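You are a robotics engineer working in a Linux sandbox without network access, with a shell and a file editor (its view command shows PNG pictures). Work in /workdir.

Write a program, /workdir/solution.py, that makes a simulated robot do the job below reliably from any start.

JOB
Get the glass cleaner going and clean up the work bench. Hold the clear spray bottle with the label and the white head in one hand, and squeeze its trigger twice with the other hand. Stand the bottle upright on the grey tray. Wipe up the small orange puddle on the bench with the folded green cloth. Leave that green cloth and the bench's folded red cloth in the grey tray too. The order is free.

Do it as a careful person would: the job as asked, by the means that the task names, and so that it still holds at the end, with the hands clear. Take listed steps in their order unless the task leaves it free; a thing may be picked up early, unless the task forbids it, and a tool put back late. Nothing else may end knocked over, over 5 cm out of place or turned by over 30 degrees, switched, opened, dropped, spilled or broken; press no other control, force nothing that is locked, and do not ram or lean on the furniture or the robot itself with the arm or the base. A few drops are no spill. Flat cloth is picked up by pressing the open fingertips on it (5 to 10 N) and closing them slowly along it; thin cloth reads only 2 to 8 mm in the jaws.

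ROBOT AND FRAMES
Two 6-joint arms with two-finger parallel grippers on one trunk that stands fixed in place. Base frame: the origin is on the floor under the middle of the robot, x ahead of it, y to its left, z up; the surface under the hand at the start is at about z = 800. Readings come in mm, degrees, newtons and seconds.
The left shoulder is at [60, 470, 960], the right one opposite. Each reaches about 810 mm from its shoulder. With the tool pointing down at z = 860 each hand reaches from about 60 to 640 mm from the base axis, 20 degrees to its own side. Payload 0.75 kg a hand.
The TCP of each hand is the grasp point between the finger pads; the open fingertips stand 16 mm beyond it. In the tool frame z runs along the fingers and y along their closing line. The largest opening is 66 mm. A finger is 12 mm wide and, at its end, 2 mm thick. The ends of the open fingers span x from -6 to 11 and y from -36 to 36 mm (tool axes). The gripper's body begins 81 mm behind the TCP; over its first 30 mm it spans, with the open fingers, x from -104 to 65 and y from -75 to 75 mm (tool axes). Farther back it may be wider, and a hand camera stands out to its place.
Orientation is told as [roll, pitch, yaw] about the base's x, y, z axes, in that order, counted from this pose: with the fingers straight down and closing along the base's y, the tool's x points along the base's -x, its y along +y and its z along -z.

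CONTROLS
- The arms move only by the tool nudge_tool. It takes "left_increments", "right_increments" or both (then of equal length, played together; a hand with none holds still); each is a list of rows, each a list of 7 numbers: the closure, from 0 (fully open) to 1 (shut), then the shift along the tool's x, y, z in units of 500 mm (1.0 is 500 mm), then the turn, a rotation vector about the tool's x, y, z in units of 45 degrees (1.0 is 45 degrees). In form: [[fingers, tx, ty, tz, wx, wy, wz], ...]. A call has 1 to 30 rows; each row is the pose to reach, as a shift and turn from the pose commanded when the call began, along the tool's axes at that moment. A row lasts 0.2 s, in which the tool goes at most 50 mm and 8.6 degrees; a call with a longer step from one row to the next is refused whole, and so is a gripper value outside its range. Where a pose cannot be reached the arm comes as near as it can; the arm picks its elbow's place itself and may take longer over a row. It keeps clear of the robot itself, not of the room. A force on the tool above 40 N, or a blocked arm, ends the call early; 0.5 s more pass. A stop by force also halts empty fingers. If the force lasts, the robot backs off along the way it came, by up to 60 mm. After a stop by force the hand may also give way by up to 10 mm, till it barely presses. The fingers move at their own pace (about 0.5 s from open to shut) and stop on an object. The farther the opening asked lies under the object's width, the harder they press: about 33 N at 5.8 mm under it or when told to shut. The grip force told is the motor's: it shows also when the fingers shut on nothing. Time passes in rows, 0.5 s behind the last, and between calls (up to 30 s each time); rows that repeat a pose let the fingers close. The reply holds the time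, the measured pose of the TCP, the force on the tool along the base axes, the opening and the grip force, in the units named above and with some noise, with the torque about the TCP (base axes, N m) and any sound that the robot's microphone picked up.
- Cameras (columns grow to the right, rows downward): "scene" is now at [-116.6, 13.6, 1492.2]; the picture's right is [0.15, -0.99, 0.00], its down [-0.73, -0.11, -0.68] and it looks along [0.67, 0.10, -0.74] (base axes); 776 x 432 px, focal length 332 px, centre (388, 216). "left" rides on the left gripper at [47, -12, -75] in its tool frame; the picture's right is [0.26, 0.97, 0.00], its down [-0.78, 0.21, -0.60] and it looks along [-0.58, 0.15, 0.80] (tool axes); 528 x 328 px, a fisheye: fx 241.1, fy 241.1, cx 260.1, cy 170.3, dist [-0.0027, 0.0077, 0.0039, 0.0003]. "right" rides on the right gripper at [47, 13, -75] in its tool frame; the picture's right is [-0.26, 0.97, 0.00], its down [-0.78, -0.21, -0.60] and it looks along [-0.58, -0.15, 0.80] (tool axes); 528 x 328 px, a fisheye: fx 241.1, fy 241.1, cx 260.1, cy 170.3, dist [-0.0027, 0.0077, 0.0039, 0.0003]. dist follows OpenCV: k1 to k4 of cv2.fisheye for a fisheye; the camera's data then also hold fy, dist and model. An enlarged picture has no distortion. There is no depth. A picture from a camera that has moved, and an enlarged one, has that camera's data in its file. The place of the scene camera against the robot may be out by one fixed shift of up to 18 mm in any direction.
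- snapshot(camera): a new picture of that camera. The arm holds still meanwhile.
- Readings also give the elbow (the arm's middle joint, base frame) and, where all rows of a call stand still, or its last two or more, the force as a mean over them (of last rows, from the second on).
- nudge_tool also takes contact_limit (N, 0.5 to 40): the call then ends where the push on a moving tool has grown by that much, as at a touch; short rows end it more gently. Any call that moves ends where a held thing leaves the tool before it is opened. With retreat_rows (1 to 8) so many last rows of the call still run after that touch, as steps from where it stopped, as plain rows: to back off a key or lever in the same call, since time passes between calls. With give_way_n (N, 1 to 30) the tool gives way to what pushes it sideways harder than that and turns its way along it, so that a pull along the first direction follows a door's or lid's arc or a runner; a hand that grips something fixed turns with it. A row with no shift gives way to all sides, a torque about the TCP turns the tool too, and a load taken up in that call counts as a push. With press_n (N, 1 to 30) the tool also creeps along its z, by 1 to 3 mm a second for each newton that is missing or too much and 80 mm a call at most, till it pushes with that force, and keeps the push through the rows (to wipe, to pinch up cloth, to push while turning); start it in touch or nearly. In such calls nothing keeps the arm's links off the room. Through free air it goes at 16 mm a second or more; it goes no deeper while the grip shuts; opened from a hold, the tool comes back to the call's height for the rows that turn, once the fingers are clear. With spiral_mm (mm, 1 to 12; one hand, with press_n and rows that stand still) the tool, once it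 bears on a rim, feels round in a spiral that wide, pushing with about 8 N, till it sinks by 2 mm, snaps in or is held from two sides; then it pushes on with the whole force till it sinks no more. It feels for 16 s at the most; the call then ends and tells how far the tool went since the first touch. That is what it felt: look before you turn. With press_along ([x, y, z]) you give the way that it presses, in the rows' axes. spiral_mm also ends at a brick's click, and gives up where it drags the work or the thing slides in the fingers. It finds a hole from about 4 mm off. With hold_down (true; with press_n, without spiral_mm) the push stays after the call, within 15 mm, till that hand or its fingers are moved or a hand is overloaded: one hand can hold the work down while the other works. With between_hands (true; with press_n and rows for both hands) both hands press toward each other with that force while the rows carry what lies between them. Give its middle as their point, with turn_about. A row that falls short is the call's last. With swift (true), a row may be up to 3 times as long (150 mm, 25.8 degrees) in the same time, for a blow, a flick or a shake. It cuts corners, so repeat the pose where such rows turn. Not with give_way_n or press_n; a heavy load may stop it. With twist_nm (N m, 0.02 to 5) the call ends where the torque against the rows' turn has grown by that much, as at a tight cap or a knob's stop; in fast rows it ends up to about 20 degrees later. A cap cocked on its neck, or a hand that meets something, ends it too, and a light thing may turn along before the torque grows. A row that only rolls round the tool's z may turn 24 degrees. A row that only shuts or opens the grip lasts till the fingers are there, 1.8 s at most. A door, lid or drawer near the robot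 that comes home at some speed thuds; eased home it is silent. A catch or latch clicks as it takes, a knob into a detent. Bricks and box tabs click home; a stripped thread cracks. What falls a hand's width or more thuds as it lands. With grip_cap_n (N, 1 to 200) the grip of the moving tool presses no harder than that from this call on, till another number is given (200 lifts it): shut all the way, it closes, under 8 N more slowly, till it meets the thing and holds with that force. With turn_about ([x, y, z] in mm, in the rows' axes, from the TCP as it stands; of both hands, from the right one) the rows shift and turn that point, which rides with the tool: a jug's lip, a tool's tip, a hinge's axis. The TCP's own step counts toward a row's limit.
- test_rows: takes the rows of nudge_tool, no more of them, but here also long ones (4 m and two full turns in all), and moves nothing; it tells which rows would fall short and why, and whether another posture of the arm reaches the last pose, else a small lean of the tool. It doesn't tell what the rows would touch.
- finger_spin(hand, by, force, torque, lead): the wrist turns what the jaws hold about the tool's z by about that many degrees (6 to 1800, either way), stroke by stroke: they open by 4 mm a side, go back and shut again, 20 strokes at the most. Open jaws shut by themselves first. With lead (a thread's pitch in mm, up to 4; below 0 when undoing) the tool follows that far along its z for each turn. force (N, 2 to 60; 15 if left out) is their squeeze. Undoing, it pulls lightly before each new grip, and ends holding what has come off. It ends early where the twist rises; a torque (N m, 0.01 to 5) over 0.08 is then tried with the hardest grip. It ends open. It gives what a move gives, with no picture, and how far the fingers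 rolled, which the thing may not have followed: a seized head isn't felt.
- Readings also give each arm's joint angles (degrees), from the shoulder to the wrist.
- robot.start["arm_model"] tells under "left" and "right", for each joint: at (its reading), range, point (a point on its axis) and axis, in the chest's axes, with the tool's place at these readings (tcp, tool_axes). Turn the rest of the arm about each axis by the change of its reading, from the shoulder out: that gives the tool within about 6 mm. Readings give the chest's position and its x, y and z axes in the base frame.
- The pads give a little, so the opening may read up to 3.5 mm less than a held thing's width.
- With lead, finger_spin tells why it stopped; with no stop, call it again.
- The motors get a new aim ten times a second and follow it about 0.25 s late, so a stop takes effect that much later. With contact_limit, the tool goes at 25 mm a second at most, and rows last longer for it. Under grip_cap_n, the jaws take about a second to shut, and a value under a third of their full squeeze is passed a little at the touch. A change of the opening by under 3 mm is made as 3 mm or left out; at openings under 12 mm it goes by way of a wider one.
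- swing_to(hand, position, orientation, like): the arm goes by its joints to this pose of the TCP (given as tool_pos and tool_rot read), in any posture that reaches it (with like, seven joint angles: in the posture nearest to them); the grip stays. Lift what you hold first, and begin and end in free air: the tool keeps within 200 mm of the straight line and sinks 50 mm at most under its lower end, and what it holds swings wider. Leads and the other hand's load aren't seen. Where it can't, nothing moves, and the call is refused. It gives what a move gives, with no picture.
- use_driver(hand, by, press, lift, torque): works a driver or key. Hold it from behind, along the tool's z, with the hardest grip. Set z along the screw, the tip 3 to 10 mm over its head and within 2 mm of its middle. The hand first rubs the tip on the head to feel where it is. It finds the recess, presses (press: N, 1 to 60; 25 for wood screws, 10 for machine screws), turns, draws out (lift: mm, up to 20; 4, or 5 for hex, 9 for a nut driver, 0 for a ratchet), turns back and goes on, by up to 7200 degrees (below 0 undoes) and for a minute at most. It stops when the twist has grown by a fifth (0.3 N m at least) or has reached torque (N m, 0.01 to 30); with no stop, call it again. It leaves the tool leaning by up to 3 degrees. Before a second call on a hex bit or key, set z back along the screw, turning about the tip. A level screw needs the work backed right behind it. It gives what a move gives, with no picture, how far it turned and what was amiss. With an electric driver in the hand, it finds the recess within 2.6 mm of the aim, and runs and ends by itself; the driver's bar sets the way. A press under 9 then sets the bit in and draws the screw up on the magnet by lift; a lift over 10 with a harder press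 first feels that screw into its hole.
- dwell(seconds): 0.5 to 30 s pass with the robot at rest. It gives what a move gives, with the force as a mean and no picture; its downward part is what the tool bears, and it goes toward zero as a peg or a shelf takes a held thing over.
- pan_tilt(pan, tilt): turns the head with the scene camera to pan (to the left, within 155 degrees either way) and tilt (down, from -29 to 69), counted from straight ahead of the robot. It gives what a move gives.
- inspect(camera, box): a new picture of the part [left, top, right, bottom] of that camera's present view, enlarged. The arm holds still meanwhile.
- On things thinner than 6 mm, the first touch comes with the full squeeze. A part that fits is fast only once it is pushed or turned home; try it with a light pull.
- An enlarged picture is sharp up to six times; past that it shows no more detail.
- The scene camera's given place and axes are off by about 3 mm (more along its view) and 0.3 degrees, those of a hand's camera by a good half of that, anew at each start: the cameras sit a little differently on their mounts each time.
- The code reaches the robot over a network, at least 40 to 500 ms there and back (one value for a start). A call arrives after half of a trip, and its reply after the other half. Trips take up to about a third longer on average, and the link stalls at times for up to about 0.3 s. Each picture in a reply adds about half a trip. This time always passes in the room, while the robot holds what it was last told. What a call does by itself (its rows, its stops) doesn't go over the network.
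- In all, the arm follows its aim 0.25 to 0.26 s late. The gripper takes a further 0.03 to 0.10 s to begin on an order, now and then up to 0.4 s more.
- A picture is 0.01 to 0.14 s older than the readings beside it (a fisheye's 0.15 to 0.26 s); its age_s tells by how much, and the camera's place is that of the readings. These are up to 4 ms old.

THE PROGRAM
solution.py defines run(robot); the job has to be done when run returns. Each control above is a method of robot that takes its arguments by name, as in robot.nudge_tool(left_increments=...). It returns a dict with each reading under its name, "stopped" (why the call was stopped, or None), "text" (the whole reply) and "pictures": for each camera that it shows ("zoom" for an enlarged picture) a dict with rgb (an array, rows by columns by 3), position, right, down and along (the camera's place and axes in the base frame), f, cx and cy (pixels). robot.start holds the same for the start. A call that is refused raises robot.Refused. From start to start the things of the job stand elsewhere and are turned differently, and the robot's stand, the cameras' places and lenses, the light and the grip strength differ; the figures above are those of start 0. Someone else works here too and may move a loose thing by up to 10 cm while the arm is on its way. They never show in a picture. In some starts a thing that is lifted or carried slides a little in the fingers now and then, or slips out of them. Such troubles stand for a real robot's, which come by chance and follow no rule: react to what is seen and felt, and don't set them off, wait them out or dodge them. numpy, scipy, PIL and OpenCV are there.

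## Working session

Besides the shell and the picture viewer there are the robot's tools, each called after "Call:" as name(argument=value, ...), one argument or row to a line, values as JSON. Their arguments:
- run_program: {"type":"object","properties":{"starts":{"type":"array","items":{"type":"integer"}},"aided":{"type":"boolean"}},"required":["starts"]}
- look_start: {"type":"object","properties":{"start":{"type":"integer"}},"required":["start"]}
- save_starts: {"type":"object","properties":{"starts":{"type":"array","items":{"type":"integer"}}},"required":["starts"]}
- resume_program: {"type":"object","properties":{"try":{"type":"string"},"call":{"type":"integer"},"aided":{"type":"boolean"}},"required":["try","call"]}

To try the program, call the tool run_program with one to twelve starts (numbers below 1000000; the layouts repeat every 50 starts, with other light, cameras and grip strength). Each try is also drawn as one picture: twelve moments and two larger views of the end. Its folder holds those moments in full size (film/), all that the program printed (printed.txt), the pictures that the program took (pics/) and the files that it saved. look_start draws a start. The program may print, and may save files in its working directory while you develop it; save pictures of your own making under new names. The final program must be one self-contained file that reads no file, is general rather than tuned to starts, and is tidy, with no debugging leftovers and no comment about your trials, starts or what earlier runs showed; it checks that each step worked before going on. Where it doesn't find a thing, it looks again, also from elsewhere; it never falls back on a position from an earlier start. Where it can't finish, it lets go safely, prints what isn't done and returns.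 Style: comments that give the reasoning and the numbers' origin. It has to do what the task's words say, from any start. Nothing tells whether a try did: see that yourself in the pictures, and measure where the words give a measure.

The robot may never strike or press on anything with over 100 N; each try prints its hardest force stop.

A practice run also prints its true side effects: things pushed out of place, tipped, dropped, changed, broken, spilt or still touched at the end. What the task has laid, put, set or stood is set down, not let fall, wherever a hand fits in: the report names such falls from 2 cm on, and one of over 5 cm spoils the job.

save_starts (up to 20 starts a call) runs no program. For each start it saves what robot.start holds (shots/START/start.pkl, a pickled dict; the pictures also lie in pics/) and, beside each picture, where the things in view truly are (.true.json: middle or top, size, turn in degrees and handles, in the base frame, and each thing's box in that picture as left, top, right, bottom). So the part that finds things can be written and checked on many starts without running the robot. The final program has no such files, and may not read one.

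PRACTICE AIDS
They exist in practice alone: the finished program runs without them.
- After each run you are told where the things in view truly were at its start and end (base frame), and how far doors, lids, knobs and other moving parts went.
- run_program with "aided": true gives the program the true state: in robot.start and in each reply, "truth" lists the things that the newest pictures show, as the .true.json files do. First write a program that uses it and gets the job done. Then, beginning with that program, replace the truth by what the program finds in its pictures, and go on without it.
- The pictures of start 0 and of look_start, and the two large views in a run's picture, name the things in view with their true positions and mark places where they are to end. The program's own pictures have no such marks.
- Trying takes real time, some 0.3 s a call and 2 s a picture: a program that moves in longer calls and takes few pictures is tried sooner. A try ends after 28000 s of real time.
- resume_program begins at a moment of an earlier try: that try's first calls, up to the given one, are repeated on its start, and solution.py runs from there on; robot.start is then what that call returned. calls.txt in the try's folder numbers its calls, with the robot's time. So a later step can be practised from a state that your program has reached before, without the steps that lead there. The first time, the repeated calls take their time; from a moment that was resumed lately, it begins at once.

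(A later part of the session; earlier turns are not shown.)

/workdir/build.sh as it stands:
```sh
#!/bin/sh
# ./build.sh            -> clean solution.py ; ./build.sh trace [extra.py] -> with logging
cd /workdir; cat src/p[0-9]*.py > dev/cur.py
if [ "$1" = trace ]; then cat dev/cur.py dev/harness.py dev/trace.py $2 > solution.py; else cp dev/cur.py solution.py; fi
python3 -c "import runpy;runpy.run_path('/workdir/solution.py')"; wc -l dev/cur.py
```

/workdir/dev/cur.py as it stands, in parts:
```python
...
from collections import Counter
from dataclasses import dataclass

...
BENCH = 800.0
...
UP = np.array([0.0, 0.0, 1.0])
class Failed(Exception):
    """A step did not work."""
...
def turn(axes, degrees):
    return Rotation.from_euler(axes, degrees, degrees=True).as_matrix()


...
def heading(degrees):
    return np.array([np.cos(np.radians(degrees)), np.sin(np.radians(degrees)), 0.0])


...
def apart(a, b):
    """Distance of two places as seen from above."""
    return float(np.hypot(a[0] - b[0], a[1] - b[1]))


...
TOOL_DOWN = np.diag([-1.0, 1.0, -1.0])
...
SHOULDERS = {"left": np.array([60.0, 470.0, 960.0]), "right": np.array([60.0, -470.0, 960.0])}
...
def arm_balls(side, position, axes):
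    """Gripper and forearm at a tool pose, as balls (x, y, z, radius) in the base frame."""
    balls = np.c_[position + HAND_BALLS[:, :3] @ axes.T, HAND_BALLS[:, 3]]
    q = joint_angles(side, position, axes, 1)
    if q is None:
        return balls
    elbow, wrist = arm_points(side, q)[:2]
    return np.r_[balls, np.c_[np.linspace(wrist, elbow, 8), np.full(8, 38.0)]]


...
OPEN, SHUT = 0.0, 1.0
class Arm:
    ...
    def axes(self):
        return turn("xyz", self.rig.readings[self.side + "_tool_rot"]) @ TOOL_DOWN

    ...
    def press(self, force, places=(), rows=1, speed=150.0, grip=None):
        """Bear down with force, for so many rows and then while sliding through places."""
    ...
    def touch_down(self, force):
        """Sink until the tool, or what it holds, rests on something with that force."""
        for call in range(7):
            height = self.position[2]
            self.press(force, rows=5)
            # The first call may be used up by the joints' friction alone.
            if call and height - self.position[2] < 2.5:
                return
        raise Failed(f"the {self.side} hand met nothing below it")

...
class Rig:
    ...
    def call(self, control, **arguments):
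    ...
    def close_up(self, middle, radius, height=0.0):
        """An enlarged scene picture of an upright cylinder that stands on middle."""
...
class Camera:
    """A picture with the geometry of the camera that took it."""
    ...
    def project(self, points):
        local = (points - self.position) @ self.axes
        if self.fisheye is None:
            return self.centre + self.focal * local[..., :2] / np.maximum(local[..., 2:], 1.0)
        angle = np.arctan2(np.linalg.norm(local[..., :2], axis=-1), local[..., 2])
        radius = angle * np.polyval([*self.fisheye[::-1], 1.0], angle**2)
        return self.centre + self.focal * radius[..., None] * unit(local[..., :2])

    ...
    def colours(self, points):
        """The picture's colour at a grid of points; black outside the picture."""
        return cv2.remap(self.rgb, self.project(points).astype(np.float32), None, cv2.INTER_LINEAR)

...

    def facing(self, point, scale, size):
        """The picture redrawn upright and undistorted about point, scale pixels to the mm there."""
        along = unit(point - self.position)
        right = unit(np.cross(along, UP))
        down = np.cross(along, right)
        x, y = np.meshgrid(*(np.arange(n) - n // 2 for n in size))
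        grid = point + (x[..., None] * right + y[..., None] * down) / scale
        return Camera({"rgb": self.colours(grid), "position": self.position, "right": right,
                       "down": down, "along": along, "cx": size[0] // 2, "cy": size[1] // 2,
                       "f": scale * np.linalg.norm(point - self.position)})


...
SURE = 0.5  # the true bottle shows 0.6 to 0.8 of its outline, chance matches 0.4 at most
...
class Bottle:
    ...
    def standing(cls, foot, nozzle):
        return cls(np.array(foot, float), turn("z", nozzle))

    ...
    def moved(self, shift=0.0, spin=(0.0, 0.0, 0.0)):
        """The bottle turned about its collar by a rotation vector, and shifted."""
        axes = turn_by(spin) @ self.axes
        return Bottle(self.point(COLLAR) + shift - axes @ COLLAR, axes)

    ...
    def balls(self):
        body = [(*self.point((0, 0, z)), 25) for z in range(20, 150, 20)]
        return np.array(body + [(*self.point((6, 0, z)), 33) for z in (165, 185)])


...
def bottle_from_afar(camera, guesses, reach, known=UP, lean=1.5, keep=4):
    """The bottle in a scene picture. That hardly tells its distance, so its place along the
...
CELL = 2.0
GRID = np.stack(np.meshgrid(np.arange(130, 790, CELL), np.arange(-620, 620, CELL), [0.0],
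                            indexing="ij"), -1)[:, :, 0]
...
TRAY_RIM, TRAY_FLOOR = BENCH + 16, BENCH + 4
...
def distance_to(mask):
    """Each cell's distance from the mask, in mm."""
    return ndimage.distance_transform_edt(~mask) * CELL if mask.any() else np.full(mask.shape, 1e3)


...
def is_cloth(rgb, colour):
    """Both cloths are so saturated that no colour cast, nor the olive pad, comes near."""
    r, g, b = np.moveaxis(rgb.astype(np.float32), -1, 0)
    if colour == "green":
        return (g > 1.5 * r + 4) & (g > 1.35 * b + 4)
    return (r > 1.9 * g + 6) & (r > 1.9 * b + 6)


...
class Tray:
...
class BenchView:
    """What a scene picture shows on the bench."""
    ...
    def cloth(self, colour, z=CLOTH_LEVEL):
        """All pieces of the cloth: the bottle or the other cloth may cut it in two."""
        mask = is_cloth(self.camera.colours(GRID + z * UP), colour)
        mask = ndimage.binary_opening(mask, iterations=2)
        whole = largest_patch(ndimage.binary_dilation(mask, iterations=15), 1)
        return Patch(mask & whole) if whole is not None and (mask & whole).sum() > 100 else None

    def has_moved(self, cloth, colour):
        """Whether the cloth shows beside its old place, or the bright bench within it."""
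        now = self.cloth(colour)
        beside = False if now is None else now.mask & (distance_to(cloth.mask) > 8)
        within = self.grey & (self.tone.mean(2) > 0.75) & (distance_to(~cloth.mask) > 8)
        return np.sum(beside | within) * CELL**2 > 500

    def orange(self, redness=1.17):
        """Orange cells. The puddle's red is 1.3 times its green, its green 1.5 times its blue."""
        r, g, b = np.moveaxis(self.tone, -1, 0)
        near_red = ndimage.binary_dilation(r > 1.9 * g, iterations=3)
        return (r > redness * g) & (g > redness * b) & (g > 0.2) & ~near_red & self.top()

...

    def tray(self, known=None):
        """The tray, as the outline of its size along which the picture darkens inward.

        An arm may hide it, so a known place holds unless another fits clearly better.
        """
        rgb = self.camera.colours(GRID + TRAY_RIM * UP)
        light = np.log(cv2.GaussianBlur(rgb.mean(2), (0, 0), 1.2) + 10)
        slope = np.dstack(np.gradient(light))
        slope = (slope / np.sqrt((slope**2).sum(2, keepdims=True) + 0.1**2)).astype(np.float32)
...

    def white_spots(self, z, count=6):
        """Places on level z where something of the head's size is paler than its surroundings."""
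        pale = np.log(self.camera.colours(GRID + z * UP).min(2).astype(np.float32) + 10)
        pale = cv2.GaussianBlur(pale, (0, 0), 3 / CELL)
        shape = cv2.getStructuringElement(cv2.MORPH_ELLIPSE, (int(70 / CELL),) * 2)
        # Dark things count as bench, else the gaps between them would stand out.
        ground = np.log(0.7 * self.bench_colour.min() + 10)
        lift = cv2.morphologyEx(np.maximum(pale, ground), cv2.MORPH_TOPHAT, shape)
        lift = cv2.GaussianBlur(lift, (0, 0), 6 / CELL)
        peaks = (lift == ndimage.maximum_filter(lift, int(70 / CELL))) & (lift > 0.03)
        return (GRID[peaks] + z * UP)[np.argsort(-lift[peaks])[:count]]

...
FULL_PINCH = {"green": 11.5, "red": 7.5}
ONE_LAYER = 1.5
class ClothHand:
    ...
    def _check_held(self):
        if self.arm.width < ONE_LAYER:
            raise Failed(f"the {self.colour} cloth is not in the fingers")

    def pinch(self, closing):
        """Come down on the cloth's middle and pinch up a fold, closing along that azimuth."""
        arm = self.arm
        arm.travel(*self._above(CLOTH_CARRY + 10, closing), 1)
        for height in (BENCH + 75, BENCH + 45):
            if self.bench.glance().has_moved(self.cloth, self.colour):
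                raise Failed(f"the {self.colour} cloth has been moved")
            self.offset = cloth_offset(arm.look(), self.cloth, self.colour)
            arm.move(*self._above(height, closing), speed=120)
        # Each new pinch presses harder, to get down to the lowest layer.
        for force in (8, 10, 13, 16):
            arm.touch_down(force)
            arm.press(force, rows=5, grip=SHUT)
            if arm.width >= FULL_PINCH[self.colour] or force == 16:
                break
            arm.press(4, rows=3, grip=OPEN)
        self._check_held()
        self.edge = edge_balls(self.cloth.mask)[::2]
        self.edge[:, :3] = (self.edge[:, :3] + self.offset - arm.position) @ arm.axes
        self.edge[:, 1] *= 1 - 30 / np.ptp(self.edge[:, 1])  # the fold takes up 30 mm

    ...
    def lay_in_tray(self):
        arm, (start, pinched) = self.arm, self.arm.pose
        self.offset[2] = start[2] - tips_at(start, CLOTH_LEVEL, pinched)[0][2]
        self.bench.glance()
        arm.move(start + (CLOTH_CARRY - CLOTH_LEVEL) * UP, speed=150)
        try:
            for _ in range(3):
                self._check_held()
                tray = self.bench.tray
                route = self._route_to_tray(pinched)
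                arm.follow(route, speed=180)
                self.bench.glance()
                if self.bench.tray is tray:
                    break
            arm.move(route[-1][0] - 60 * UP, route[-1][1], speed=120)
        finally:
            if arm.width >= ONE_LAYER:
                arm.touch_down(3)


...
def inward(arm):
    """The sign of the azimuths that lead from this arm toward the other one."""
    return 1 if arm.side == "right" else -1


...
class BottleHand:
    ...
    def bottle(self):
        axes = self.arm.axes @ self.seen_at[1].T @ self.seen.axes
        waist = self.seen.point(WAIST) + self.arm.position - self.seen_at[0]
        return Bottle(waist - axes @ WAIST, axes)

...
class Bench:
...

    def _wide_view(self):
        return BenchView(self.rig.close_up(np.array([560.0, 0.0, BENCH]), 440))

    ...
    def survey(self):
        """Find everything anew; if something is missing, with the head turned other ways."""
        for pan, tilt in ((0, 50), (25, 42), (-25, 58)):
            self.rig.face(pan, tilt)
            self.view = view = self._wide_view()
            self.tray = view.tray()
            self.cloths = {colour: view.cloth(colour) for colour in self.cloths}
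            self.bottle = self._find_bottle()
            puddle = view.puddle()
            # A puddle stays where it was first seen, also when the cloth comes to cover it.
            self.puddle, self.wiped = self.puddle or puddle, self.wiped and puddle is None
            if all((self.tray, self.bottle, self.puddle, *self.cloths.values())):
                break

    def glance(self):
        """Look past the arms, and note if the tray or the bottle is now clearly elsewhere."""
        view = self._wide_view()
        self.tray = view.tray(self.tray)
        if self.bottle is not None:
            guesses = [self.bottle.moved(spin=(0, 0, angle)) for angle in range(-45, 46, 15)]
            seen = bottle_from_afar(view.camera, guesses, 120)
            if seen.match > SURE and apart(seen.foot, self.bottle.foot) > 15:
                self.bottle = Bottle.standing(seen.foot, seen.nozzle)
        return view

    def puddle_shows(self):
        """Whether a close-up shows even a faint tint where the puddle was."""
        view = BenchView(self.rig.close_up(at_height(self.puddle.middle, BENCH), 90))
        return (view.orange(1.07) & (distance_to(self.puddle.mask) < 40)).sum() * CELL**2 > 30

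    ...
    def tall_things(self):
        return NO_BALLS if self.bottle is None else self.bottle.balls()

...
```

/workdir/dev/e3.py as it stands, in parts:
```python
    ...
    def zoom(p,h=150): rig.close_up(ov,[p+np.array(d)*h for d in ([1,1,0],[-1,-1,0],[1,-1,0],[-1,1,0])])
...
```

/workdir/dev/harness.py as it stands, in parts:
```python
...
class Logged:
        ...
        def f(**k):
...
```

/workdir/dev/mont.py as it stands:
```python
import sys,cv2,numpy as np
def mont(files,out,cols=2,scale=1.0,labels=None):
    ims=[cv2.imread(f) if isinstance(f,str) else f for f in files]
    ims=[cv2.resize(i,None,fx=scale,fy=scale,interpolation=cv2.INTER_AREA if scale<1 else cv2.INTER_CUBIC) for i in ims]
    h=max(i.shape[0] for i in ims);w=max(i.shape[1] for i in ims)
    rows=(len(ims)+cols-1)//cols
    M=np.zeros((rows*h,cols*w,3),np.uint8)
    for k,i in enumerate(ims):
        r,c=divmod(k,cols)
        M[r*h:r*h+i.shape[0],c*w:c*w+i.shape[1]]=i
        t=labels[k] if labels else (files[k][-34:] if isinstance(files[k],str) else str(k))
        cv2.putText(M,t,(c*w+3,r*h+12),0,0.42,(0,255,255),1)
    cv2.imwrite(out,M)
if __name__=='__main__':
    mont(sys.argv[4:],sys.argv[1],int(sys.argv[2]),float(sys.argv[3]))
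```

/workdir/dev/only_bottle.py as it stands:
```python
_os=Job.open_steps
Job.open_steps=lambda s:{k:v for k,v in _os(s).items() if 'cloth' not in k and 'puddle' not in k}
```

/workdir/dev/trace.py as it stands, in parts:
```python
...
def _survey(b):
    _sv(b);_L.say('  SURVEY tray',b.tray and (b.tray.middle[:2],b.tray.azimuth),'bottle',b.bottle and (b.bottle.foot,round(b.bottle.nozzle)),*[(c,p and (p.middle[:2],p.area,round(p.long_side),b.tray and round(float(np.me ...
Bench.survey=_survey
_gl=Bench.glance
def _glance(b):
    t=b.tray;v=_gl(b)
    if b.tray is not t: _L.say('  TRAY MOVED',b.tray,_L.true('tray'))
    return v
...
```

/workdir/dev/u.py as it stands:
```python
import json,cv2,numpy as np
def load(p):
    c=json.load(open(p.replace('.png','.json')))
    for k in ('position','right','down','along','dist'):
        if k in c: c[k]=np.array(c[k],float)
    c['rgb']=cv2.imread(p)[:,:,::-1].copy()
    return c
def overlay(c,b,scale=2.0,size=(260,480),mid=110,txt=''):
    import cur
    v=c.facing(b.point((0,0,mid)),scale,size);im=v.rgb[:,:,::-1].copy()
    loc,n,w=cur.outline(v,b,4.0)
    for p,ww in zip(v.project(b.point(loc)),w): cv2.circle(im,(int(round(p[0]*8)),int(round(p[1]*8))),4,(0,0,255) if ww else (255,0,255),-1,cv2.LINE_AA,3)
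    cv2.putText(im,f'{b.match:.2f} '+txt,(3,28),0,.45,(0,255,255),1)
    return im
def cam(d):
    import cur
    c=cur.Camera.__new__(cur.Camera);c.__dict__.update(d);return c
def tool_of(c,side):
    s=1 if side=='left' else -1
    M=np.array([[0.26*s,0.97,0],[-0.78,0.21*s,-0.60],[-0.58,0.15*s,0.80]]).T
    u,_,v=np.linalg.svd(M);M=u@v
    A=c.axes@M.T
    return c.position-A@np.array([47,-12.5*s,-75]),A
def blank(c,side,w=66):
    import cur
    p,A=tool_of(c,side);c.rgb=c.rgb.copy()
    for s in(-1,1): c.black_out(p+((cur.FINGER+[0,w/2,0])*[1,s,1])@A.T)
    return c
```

```bash
cd /workdir && python3 - <<'E'
def sub(p,a,b,n=1):
    s=open(p).read();assert a in s,(p,a);open(p,'w').write(s.replace(a,b) if n==0 else s.replace(a,b,n))
open('dev/ed.py','w').write('''def sub(p,a,b,n=1):
    p='/workdir/src/'+[f for f in __import__('os').listdir('/workdir/src') if f.startswith(p)][0]
    s=open(p).read();assert a in s,(p,a);open(p,'w').write(s.replace(a,b) if n==0 else s.replace(a,b,n))
def cut(p,a,b,new):
    p='/workdir/src/'+[f for f in __import__('os').listdir('/workdir/src') if f.startswith(p)][0]
    s=open(p).read();i=s.index(a);j=s.index(b,i) if b else len(s);open(p,'w').write(s[:i]+new+s[j:])
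''')
E
cat > /tmp/e.py <<'E'
import sys;sys.path.insert(0,'/workdir/dev')
from ed import *
sub('p1','''    """Gripper and forearm at a tool pose''','''    """The gripper and the arm at a tool pose''')
sub('p1','''    return np.r_[balls, np.c_[np.linspace(wrist, elbow, 8), np.full(8, 38.0)]]''','''    links = np.r_[np.linspace(wrist, elbow, 8), np.linspace(elbow, SHOULDERS[side], 8)]
    return np.r_[balls, np.c_[links, np.full(len(links), 38.0)]]''')
sub('p3','''    def facing(''','''    def black_out_balls(self, balls):
        depths = (balls[:, :3] - self.position) @ self.axes[:, 2]
        for pixel, radius in zip(self.project(balls[:, :3]), self.focal * balls[:, 3] / depths):
            if 0 < radius < 2 * self.focal:
                cv2.circle(self.rgb, tuple(map(int, pixel)), int(radius), (0, 0, 0), -1)

    def facing(''')
cut('p5','    def tray(self','    def white_spots','''    def tray(self, was=None):
        """The tray, as the outline of its size along which the picture darkens inward.

        Where it was a moment ago narrows the search, so that a part of it is enough.
        """
        rgb = self.camera.colours(GRID + TRAY_RIM * UP)
        light = np.log(cv2.GaussianBlur(rgb.mean(2), (0, 0), 1.2) + 10)
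        slope = np.dstack(np.gradient(light))
        slope /= np.sqrt((slope**2).sum(2, keepdims=True) + 0.1**2)
        hidden = is_cloth(rgb, "green") | is_cloth(rgb, "red") | ~rgb.any(2)
        slope[ndimage.binary_dilation(hidden, iterations=3)] = 0
        bright = (rgb / self.bench_colour).min(2) > 0.7
        half = int(170 / CELL)
        layers = np.pad(np.dstack([slope, -1.0 * bright]), ((half, half), (half, half), (0, 0)))
        square = GRID[:2 * half + 1, :2 * half + 1]
        possible = True if was is None else np.linalg.norm(GRID - was.middle, axis=2) < 125

        def matched(azimuth):
            inset = Tray(square[half, half], azimuth).inset(square)
            edge = np.dstack(np.gradient(-np.clip(inset, -CELL, CELL)))
            template = np.dstack([edge / np.linalg.norm(edge, axis=2).sum(), (inset > 6) / (inset > 6).sum()])
            scores = cv2.matchTemplate(np.float32(layers), np.float32(template), cv2.TM_CCORR)
            _, best, _, (column, row) = cv2.minMaxLoc(scores * possible)
            return best, azimuth, row, column

        azimuths = range(0, 180, 4) if was is None else range(was.azimuth - 36, was.azimuth + 37, 4)
        rough = max(map(matched, azimuths))[1]
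        score, azimuth, row, column = max(map(matched, range(rough - 2, rough + 3)))
        return Tray(GRID[row, column], azimuth) if score > (0.35 if was is None else 0.15) else None

''')
cut('p5','    def has_moved','    def orange','''    def shows_through(self, mask):
        """Whether the bright bench shows where something should be lying on it."""
        bright = self.grey & (self.tone.mean(2) > 0.75) & (distance_to(~mask) > 8)
        return bright.sum() * CELL**2 > 400

    def has_moved(self, cloth, colour):
        now = self.cloth(colour)
        beside = 0 if now is None else np.sum(now.mask & (distance_to(cloth.mask) > 8)) * CELL**2
        return beside > 400 or self.shows_through(cloth.mask)

''')
cut('p9','    def glance','    def puddle_shows','''    def glance(self, held=None):
        """Look past the arms and a held bottle, and note if the tray or the bottle was moved."""
        camera = self._wide_picture()
        if self.bottle is not None:
            guesses = [self.bottle.moved(spin=(0, 0, angle)) for angle in range(-45, 46, 15)]
            seen = bottle_from_afar(camera, guesses, 120)
            if seen.match > SURE and apart(seen.foot, self.bottle.foot) > 15:
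                self.bottle = Bottle.standing(seen.foot, seen.nozzle)
        for arm in (self.rig.left, self.rig.right):
            camera.black_out_balls(arm_balls(arm.side, *arm.pose) + [0, 0, 0, 15])
        camera.black_out_balls((held.balls() if held else self.tall_things()) + [0, 0, 0, 12])
        view = BenchView(camera)
        if self.tray is not None and view.shows_through(self.tray.inset(GRID) > 4):
            self.tray = view.tray(was=self.tray)
            if self.tray is None:
                raise Failed("the tray has been moved")
        return view

''')
sub('p9','''    def _wide_view(self):
        return BenchView(self.rig.close_up(np.array([560.0, 0.0, BENCH]), 440))''','''    def _wide_picture(self):
        return self.rig.close_up(np.array([560.0, 0.0, BENCH]), 440)''')
sub('p9','self.view = view = self._wide_view()','self.view = view = BenchView(self._wide_picture())')
sub('p8','''            bench.glance()
''','''            bench.glance(self.bottle)
''',0)
sub('p7','''            arm.touch_down(force)
            arm.press(force, rows=5, grip=SHUT)
            if arm.width >= FULL_PINCH[self.colour] or force == 16:
                break
            arm.press(4, rows=3, grip=OPEN)''','''            arm.touch_down(force)
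            # Cloth that slides under the closing fingers may count as lost and end the call.
            with suppress(Failed):
                arm.press(force, rows=5, grip=SHUT)
                if arm.width >= FULL_PINCH[self.colour] or force == 16:
                    break
            arm.press(4, rows=3, grip=OPEN)''')
sub('p7','if self.arm.width < ONE_LAYER:','if self.arm.grip != SHUT or self.arm.width < ONE_LAYER:')
sub('p7','arm.touch_down(3)','arm.touch_down(5)')
sub('p7','route[-1][0] - 60 * UP','route[-1][0] - 75 * UP')
sub('p2','for call in range(7):','for call in range(10):')
sub('p0','from dataclasses','from contextlib import suppress\nfrom dataclasses')
E
python3 /tmp/e.py; sed -i 's/def _glance(b):/def _glance(b,*a):/; s/v=_gl(b)/v=_gl(b,*a)/' dev/trace.py; sed -i "s/p.area,round/int(p.area),round/" dev/trace.py; ./build.sh trace dev/only_bottle.py
cat > dev/t4.py <<'E'
# glance pictures with arms blacked out; pretend that the tray was elsewhere
import sys,glob,pickle; sys.path.insert(0,'dev')
from cur import *
from u import *
from mont import mont
np.set_printoptions(suppress=True,precision=0)
ims=[];rng=np.random.default_rng(0)
for d in sys.argv[1:]:
    L=pickle.load(open(d+'/log.pkl','rb'));Z=iter(sorted(glob.glob(d+'/pics/*zoom.png')));R={};T=None
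    for n,name,k,r in L:
        R.update(r)
        if name!='inspect': continue
        c=Camera(load(next(Z)))
        if c.focal>900: continue
        if T is None: T=BenchView(c).tray();continue
        if R['left_tool_pos'][1]>480 and R['right_tool_pos'][1]<50: continue
        for s in('left','right'): c.black_out_balls(arm_balls(s,np.array(R[s+'_tool_pos']),turn('xyz',R[s+'_tool_rot'])@TOOL_DOWN)+[0,0,0,15])
        v=BenchView(c);o=f"{n} {v.shows_through(T.inset(GRID)>4)}"
        for a in (0,90,180,270):
            W=Tray(T.middle+50*heading(a),T.azimuth+int(rng.integers(-9,9)));t=v.tray(W)
            o+=f" | {int(v.shows_through(W.inset(GRID)>4))} {t and (t.middle-T.middle)[:2]} {t and t.azimuth-T.azimuth}"
        print(o);ims.append(c.rgb[:,:,::-1].copy())
mont(ims,'tmp/a.png',4,.5)
E
python3 dev/t4.py runs/008_start6
```

```text
1554 dev/cur.py
41 False | 1 [0. 2.] 1 | 1 [0. 2.] 1 | 0 [0. 2.] 1 | 1 [0. 2.] 1
44 False | 1 [0. 2.] 1 | 1 [-30.  -2.] 7 | 0 [0. 2.] 1 | 1 [-30.  -2.] 7
52 False | 0 [-22.   0.] 6 | 1 [-22.   0.] 6 | 0 [-22.   0.] 6 | 1 [-22.   0.] 6
55 False | 1 [0. 2.] 0 | 1 [0. 2.] 0 | 0 [0. 2.] 0 | 1 [0. 2.] 0
57 False | 1 [-4.  2.] 3 | 1 [-4.  2.] 3 | 0 [-4.  2.] 3 | 1 [-4.  2.] 3
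77 False | 1 [0. 0.] -1 | 1 [0. 0.] -1 | 0 [0. 0.] -1 | 1 [0. 0.] -1
80 False | 1 [0. 0.] -1 | 1 [0. 0.] -1 | 0 [0. 0.] -1 | 1 [0. 0.] -1
87 False | 1 [0. 0.] -1 | 1 [0. 0.] -1 | 0 [0. 0.] -1 | 1 [0. 0.] -1
90 False | 1 [-2.  2.] 2 | 1 [-2.  2.] 2 | 0 [-2.  2.] 2 | 1 [-2.  2.] 2
164 False | 1 [0. 0.] 0 | 1 [0. 0.] 0 | 0 [0. 0.] 0 | 1 [0. 0.] 0
171 False | 1 [-10.  -2.] -1 | 1 [-10.  -2.] -1 | 0 [-10.  -2.] -1 | 0 [-10.  -2.] -1
```

View /workdir/tmp/a.png

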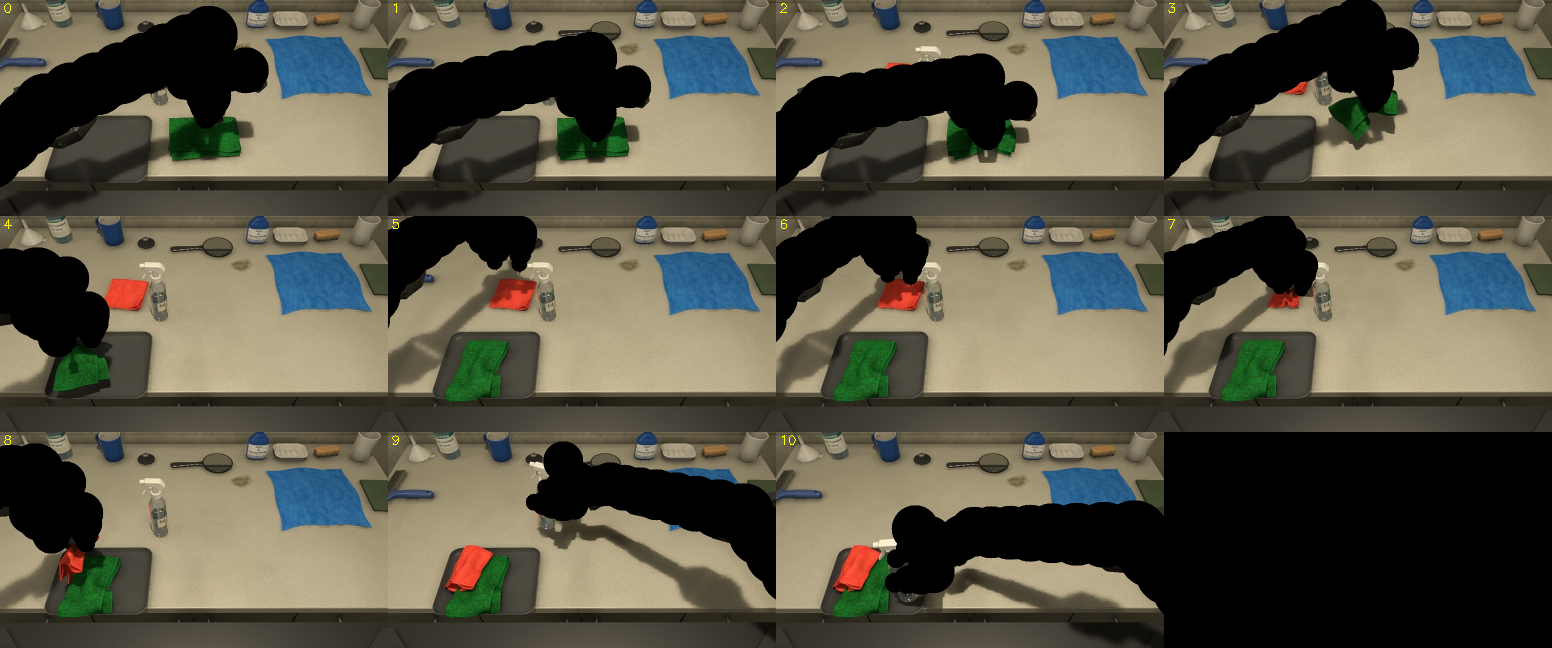

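```bash
cd /workdir && cat > /tmp/e.py <<'E'
import sys;sys.path.insert(0,'/workdir/dev')
from ed import *
sub('p1','np.c_[links, np.full(len(links), 38.0)]]','np.c_[links, np.repeat([38.0, 58.0], 8)]]')
sub('p9','''        if self.tray is not None and view.shows_through(self.tray.inset(GRID) > 4):
            self.tray = view.tray(was=self.tray)
            if self.tray is None:
''','''        if self.tray is not None:
            # Half hidden, the tray may seem 30 mm off; less counts only if the bench shows.
            seen = view.tray(was=self.tray)
            if view.shows_through(self.tray.inset(GRID) > 4) or seen and apart(seen.middle, self.tray.middle) > 35:
                self.tray = seen
            if self.tray is None:
''')
E
python3 /tmp/e.py; ./build.sh trace dev/only_bottle.py;python3 dev/t4.py runs/008_start6 | head -3
```

```text
1557 dev/cur.py
41 False | 1 [0. 4.] 0 | 0 [0. 4.] 0 | 0 [0. 4.] 0 | 1 [0. 4.] 0
44 False | 1 [0. 4.] 0 | 1 [0. 4.] 0 | 0 [0. 4.] 0 | 1 [0. 4.] 0
52 False | 0 [-22.   0.] 6 | 0 [14.  4.] 2 | 0 [-22.   0.] 6 | 1 [-22.   0.] 6
```

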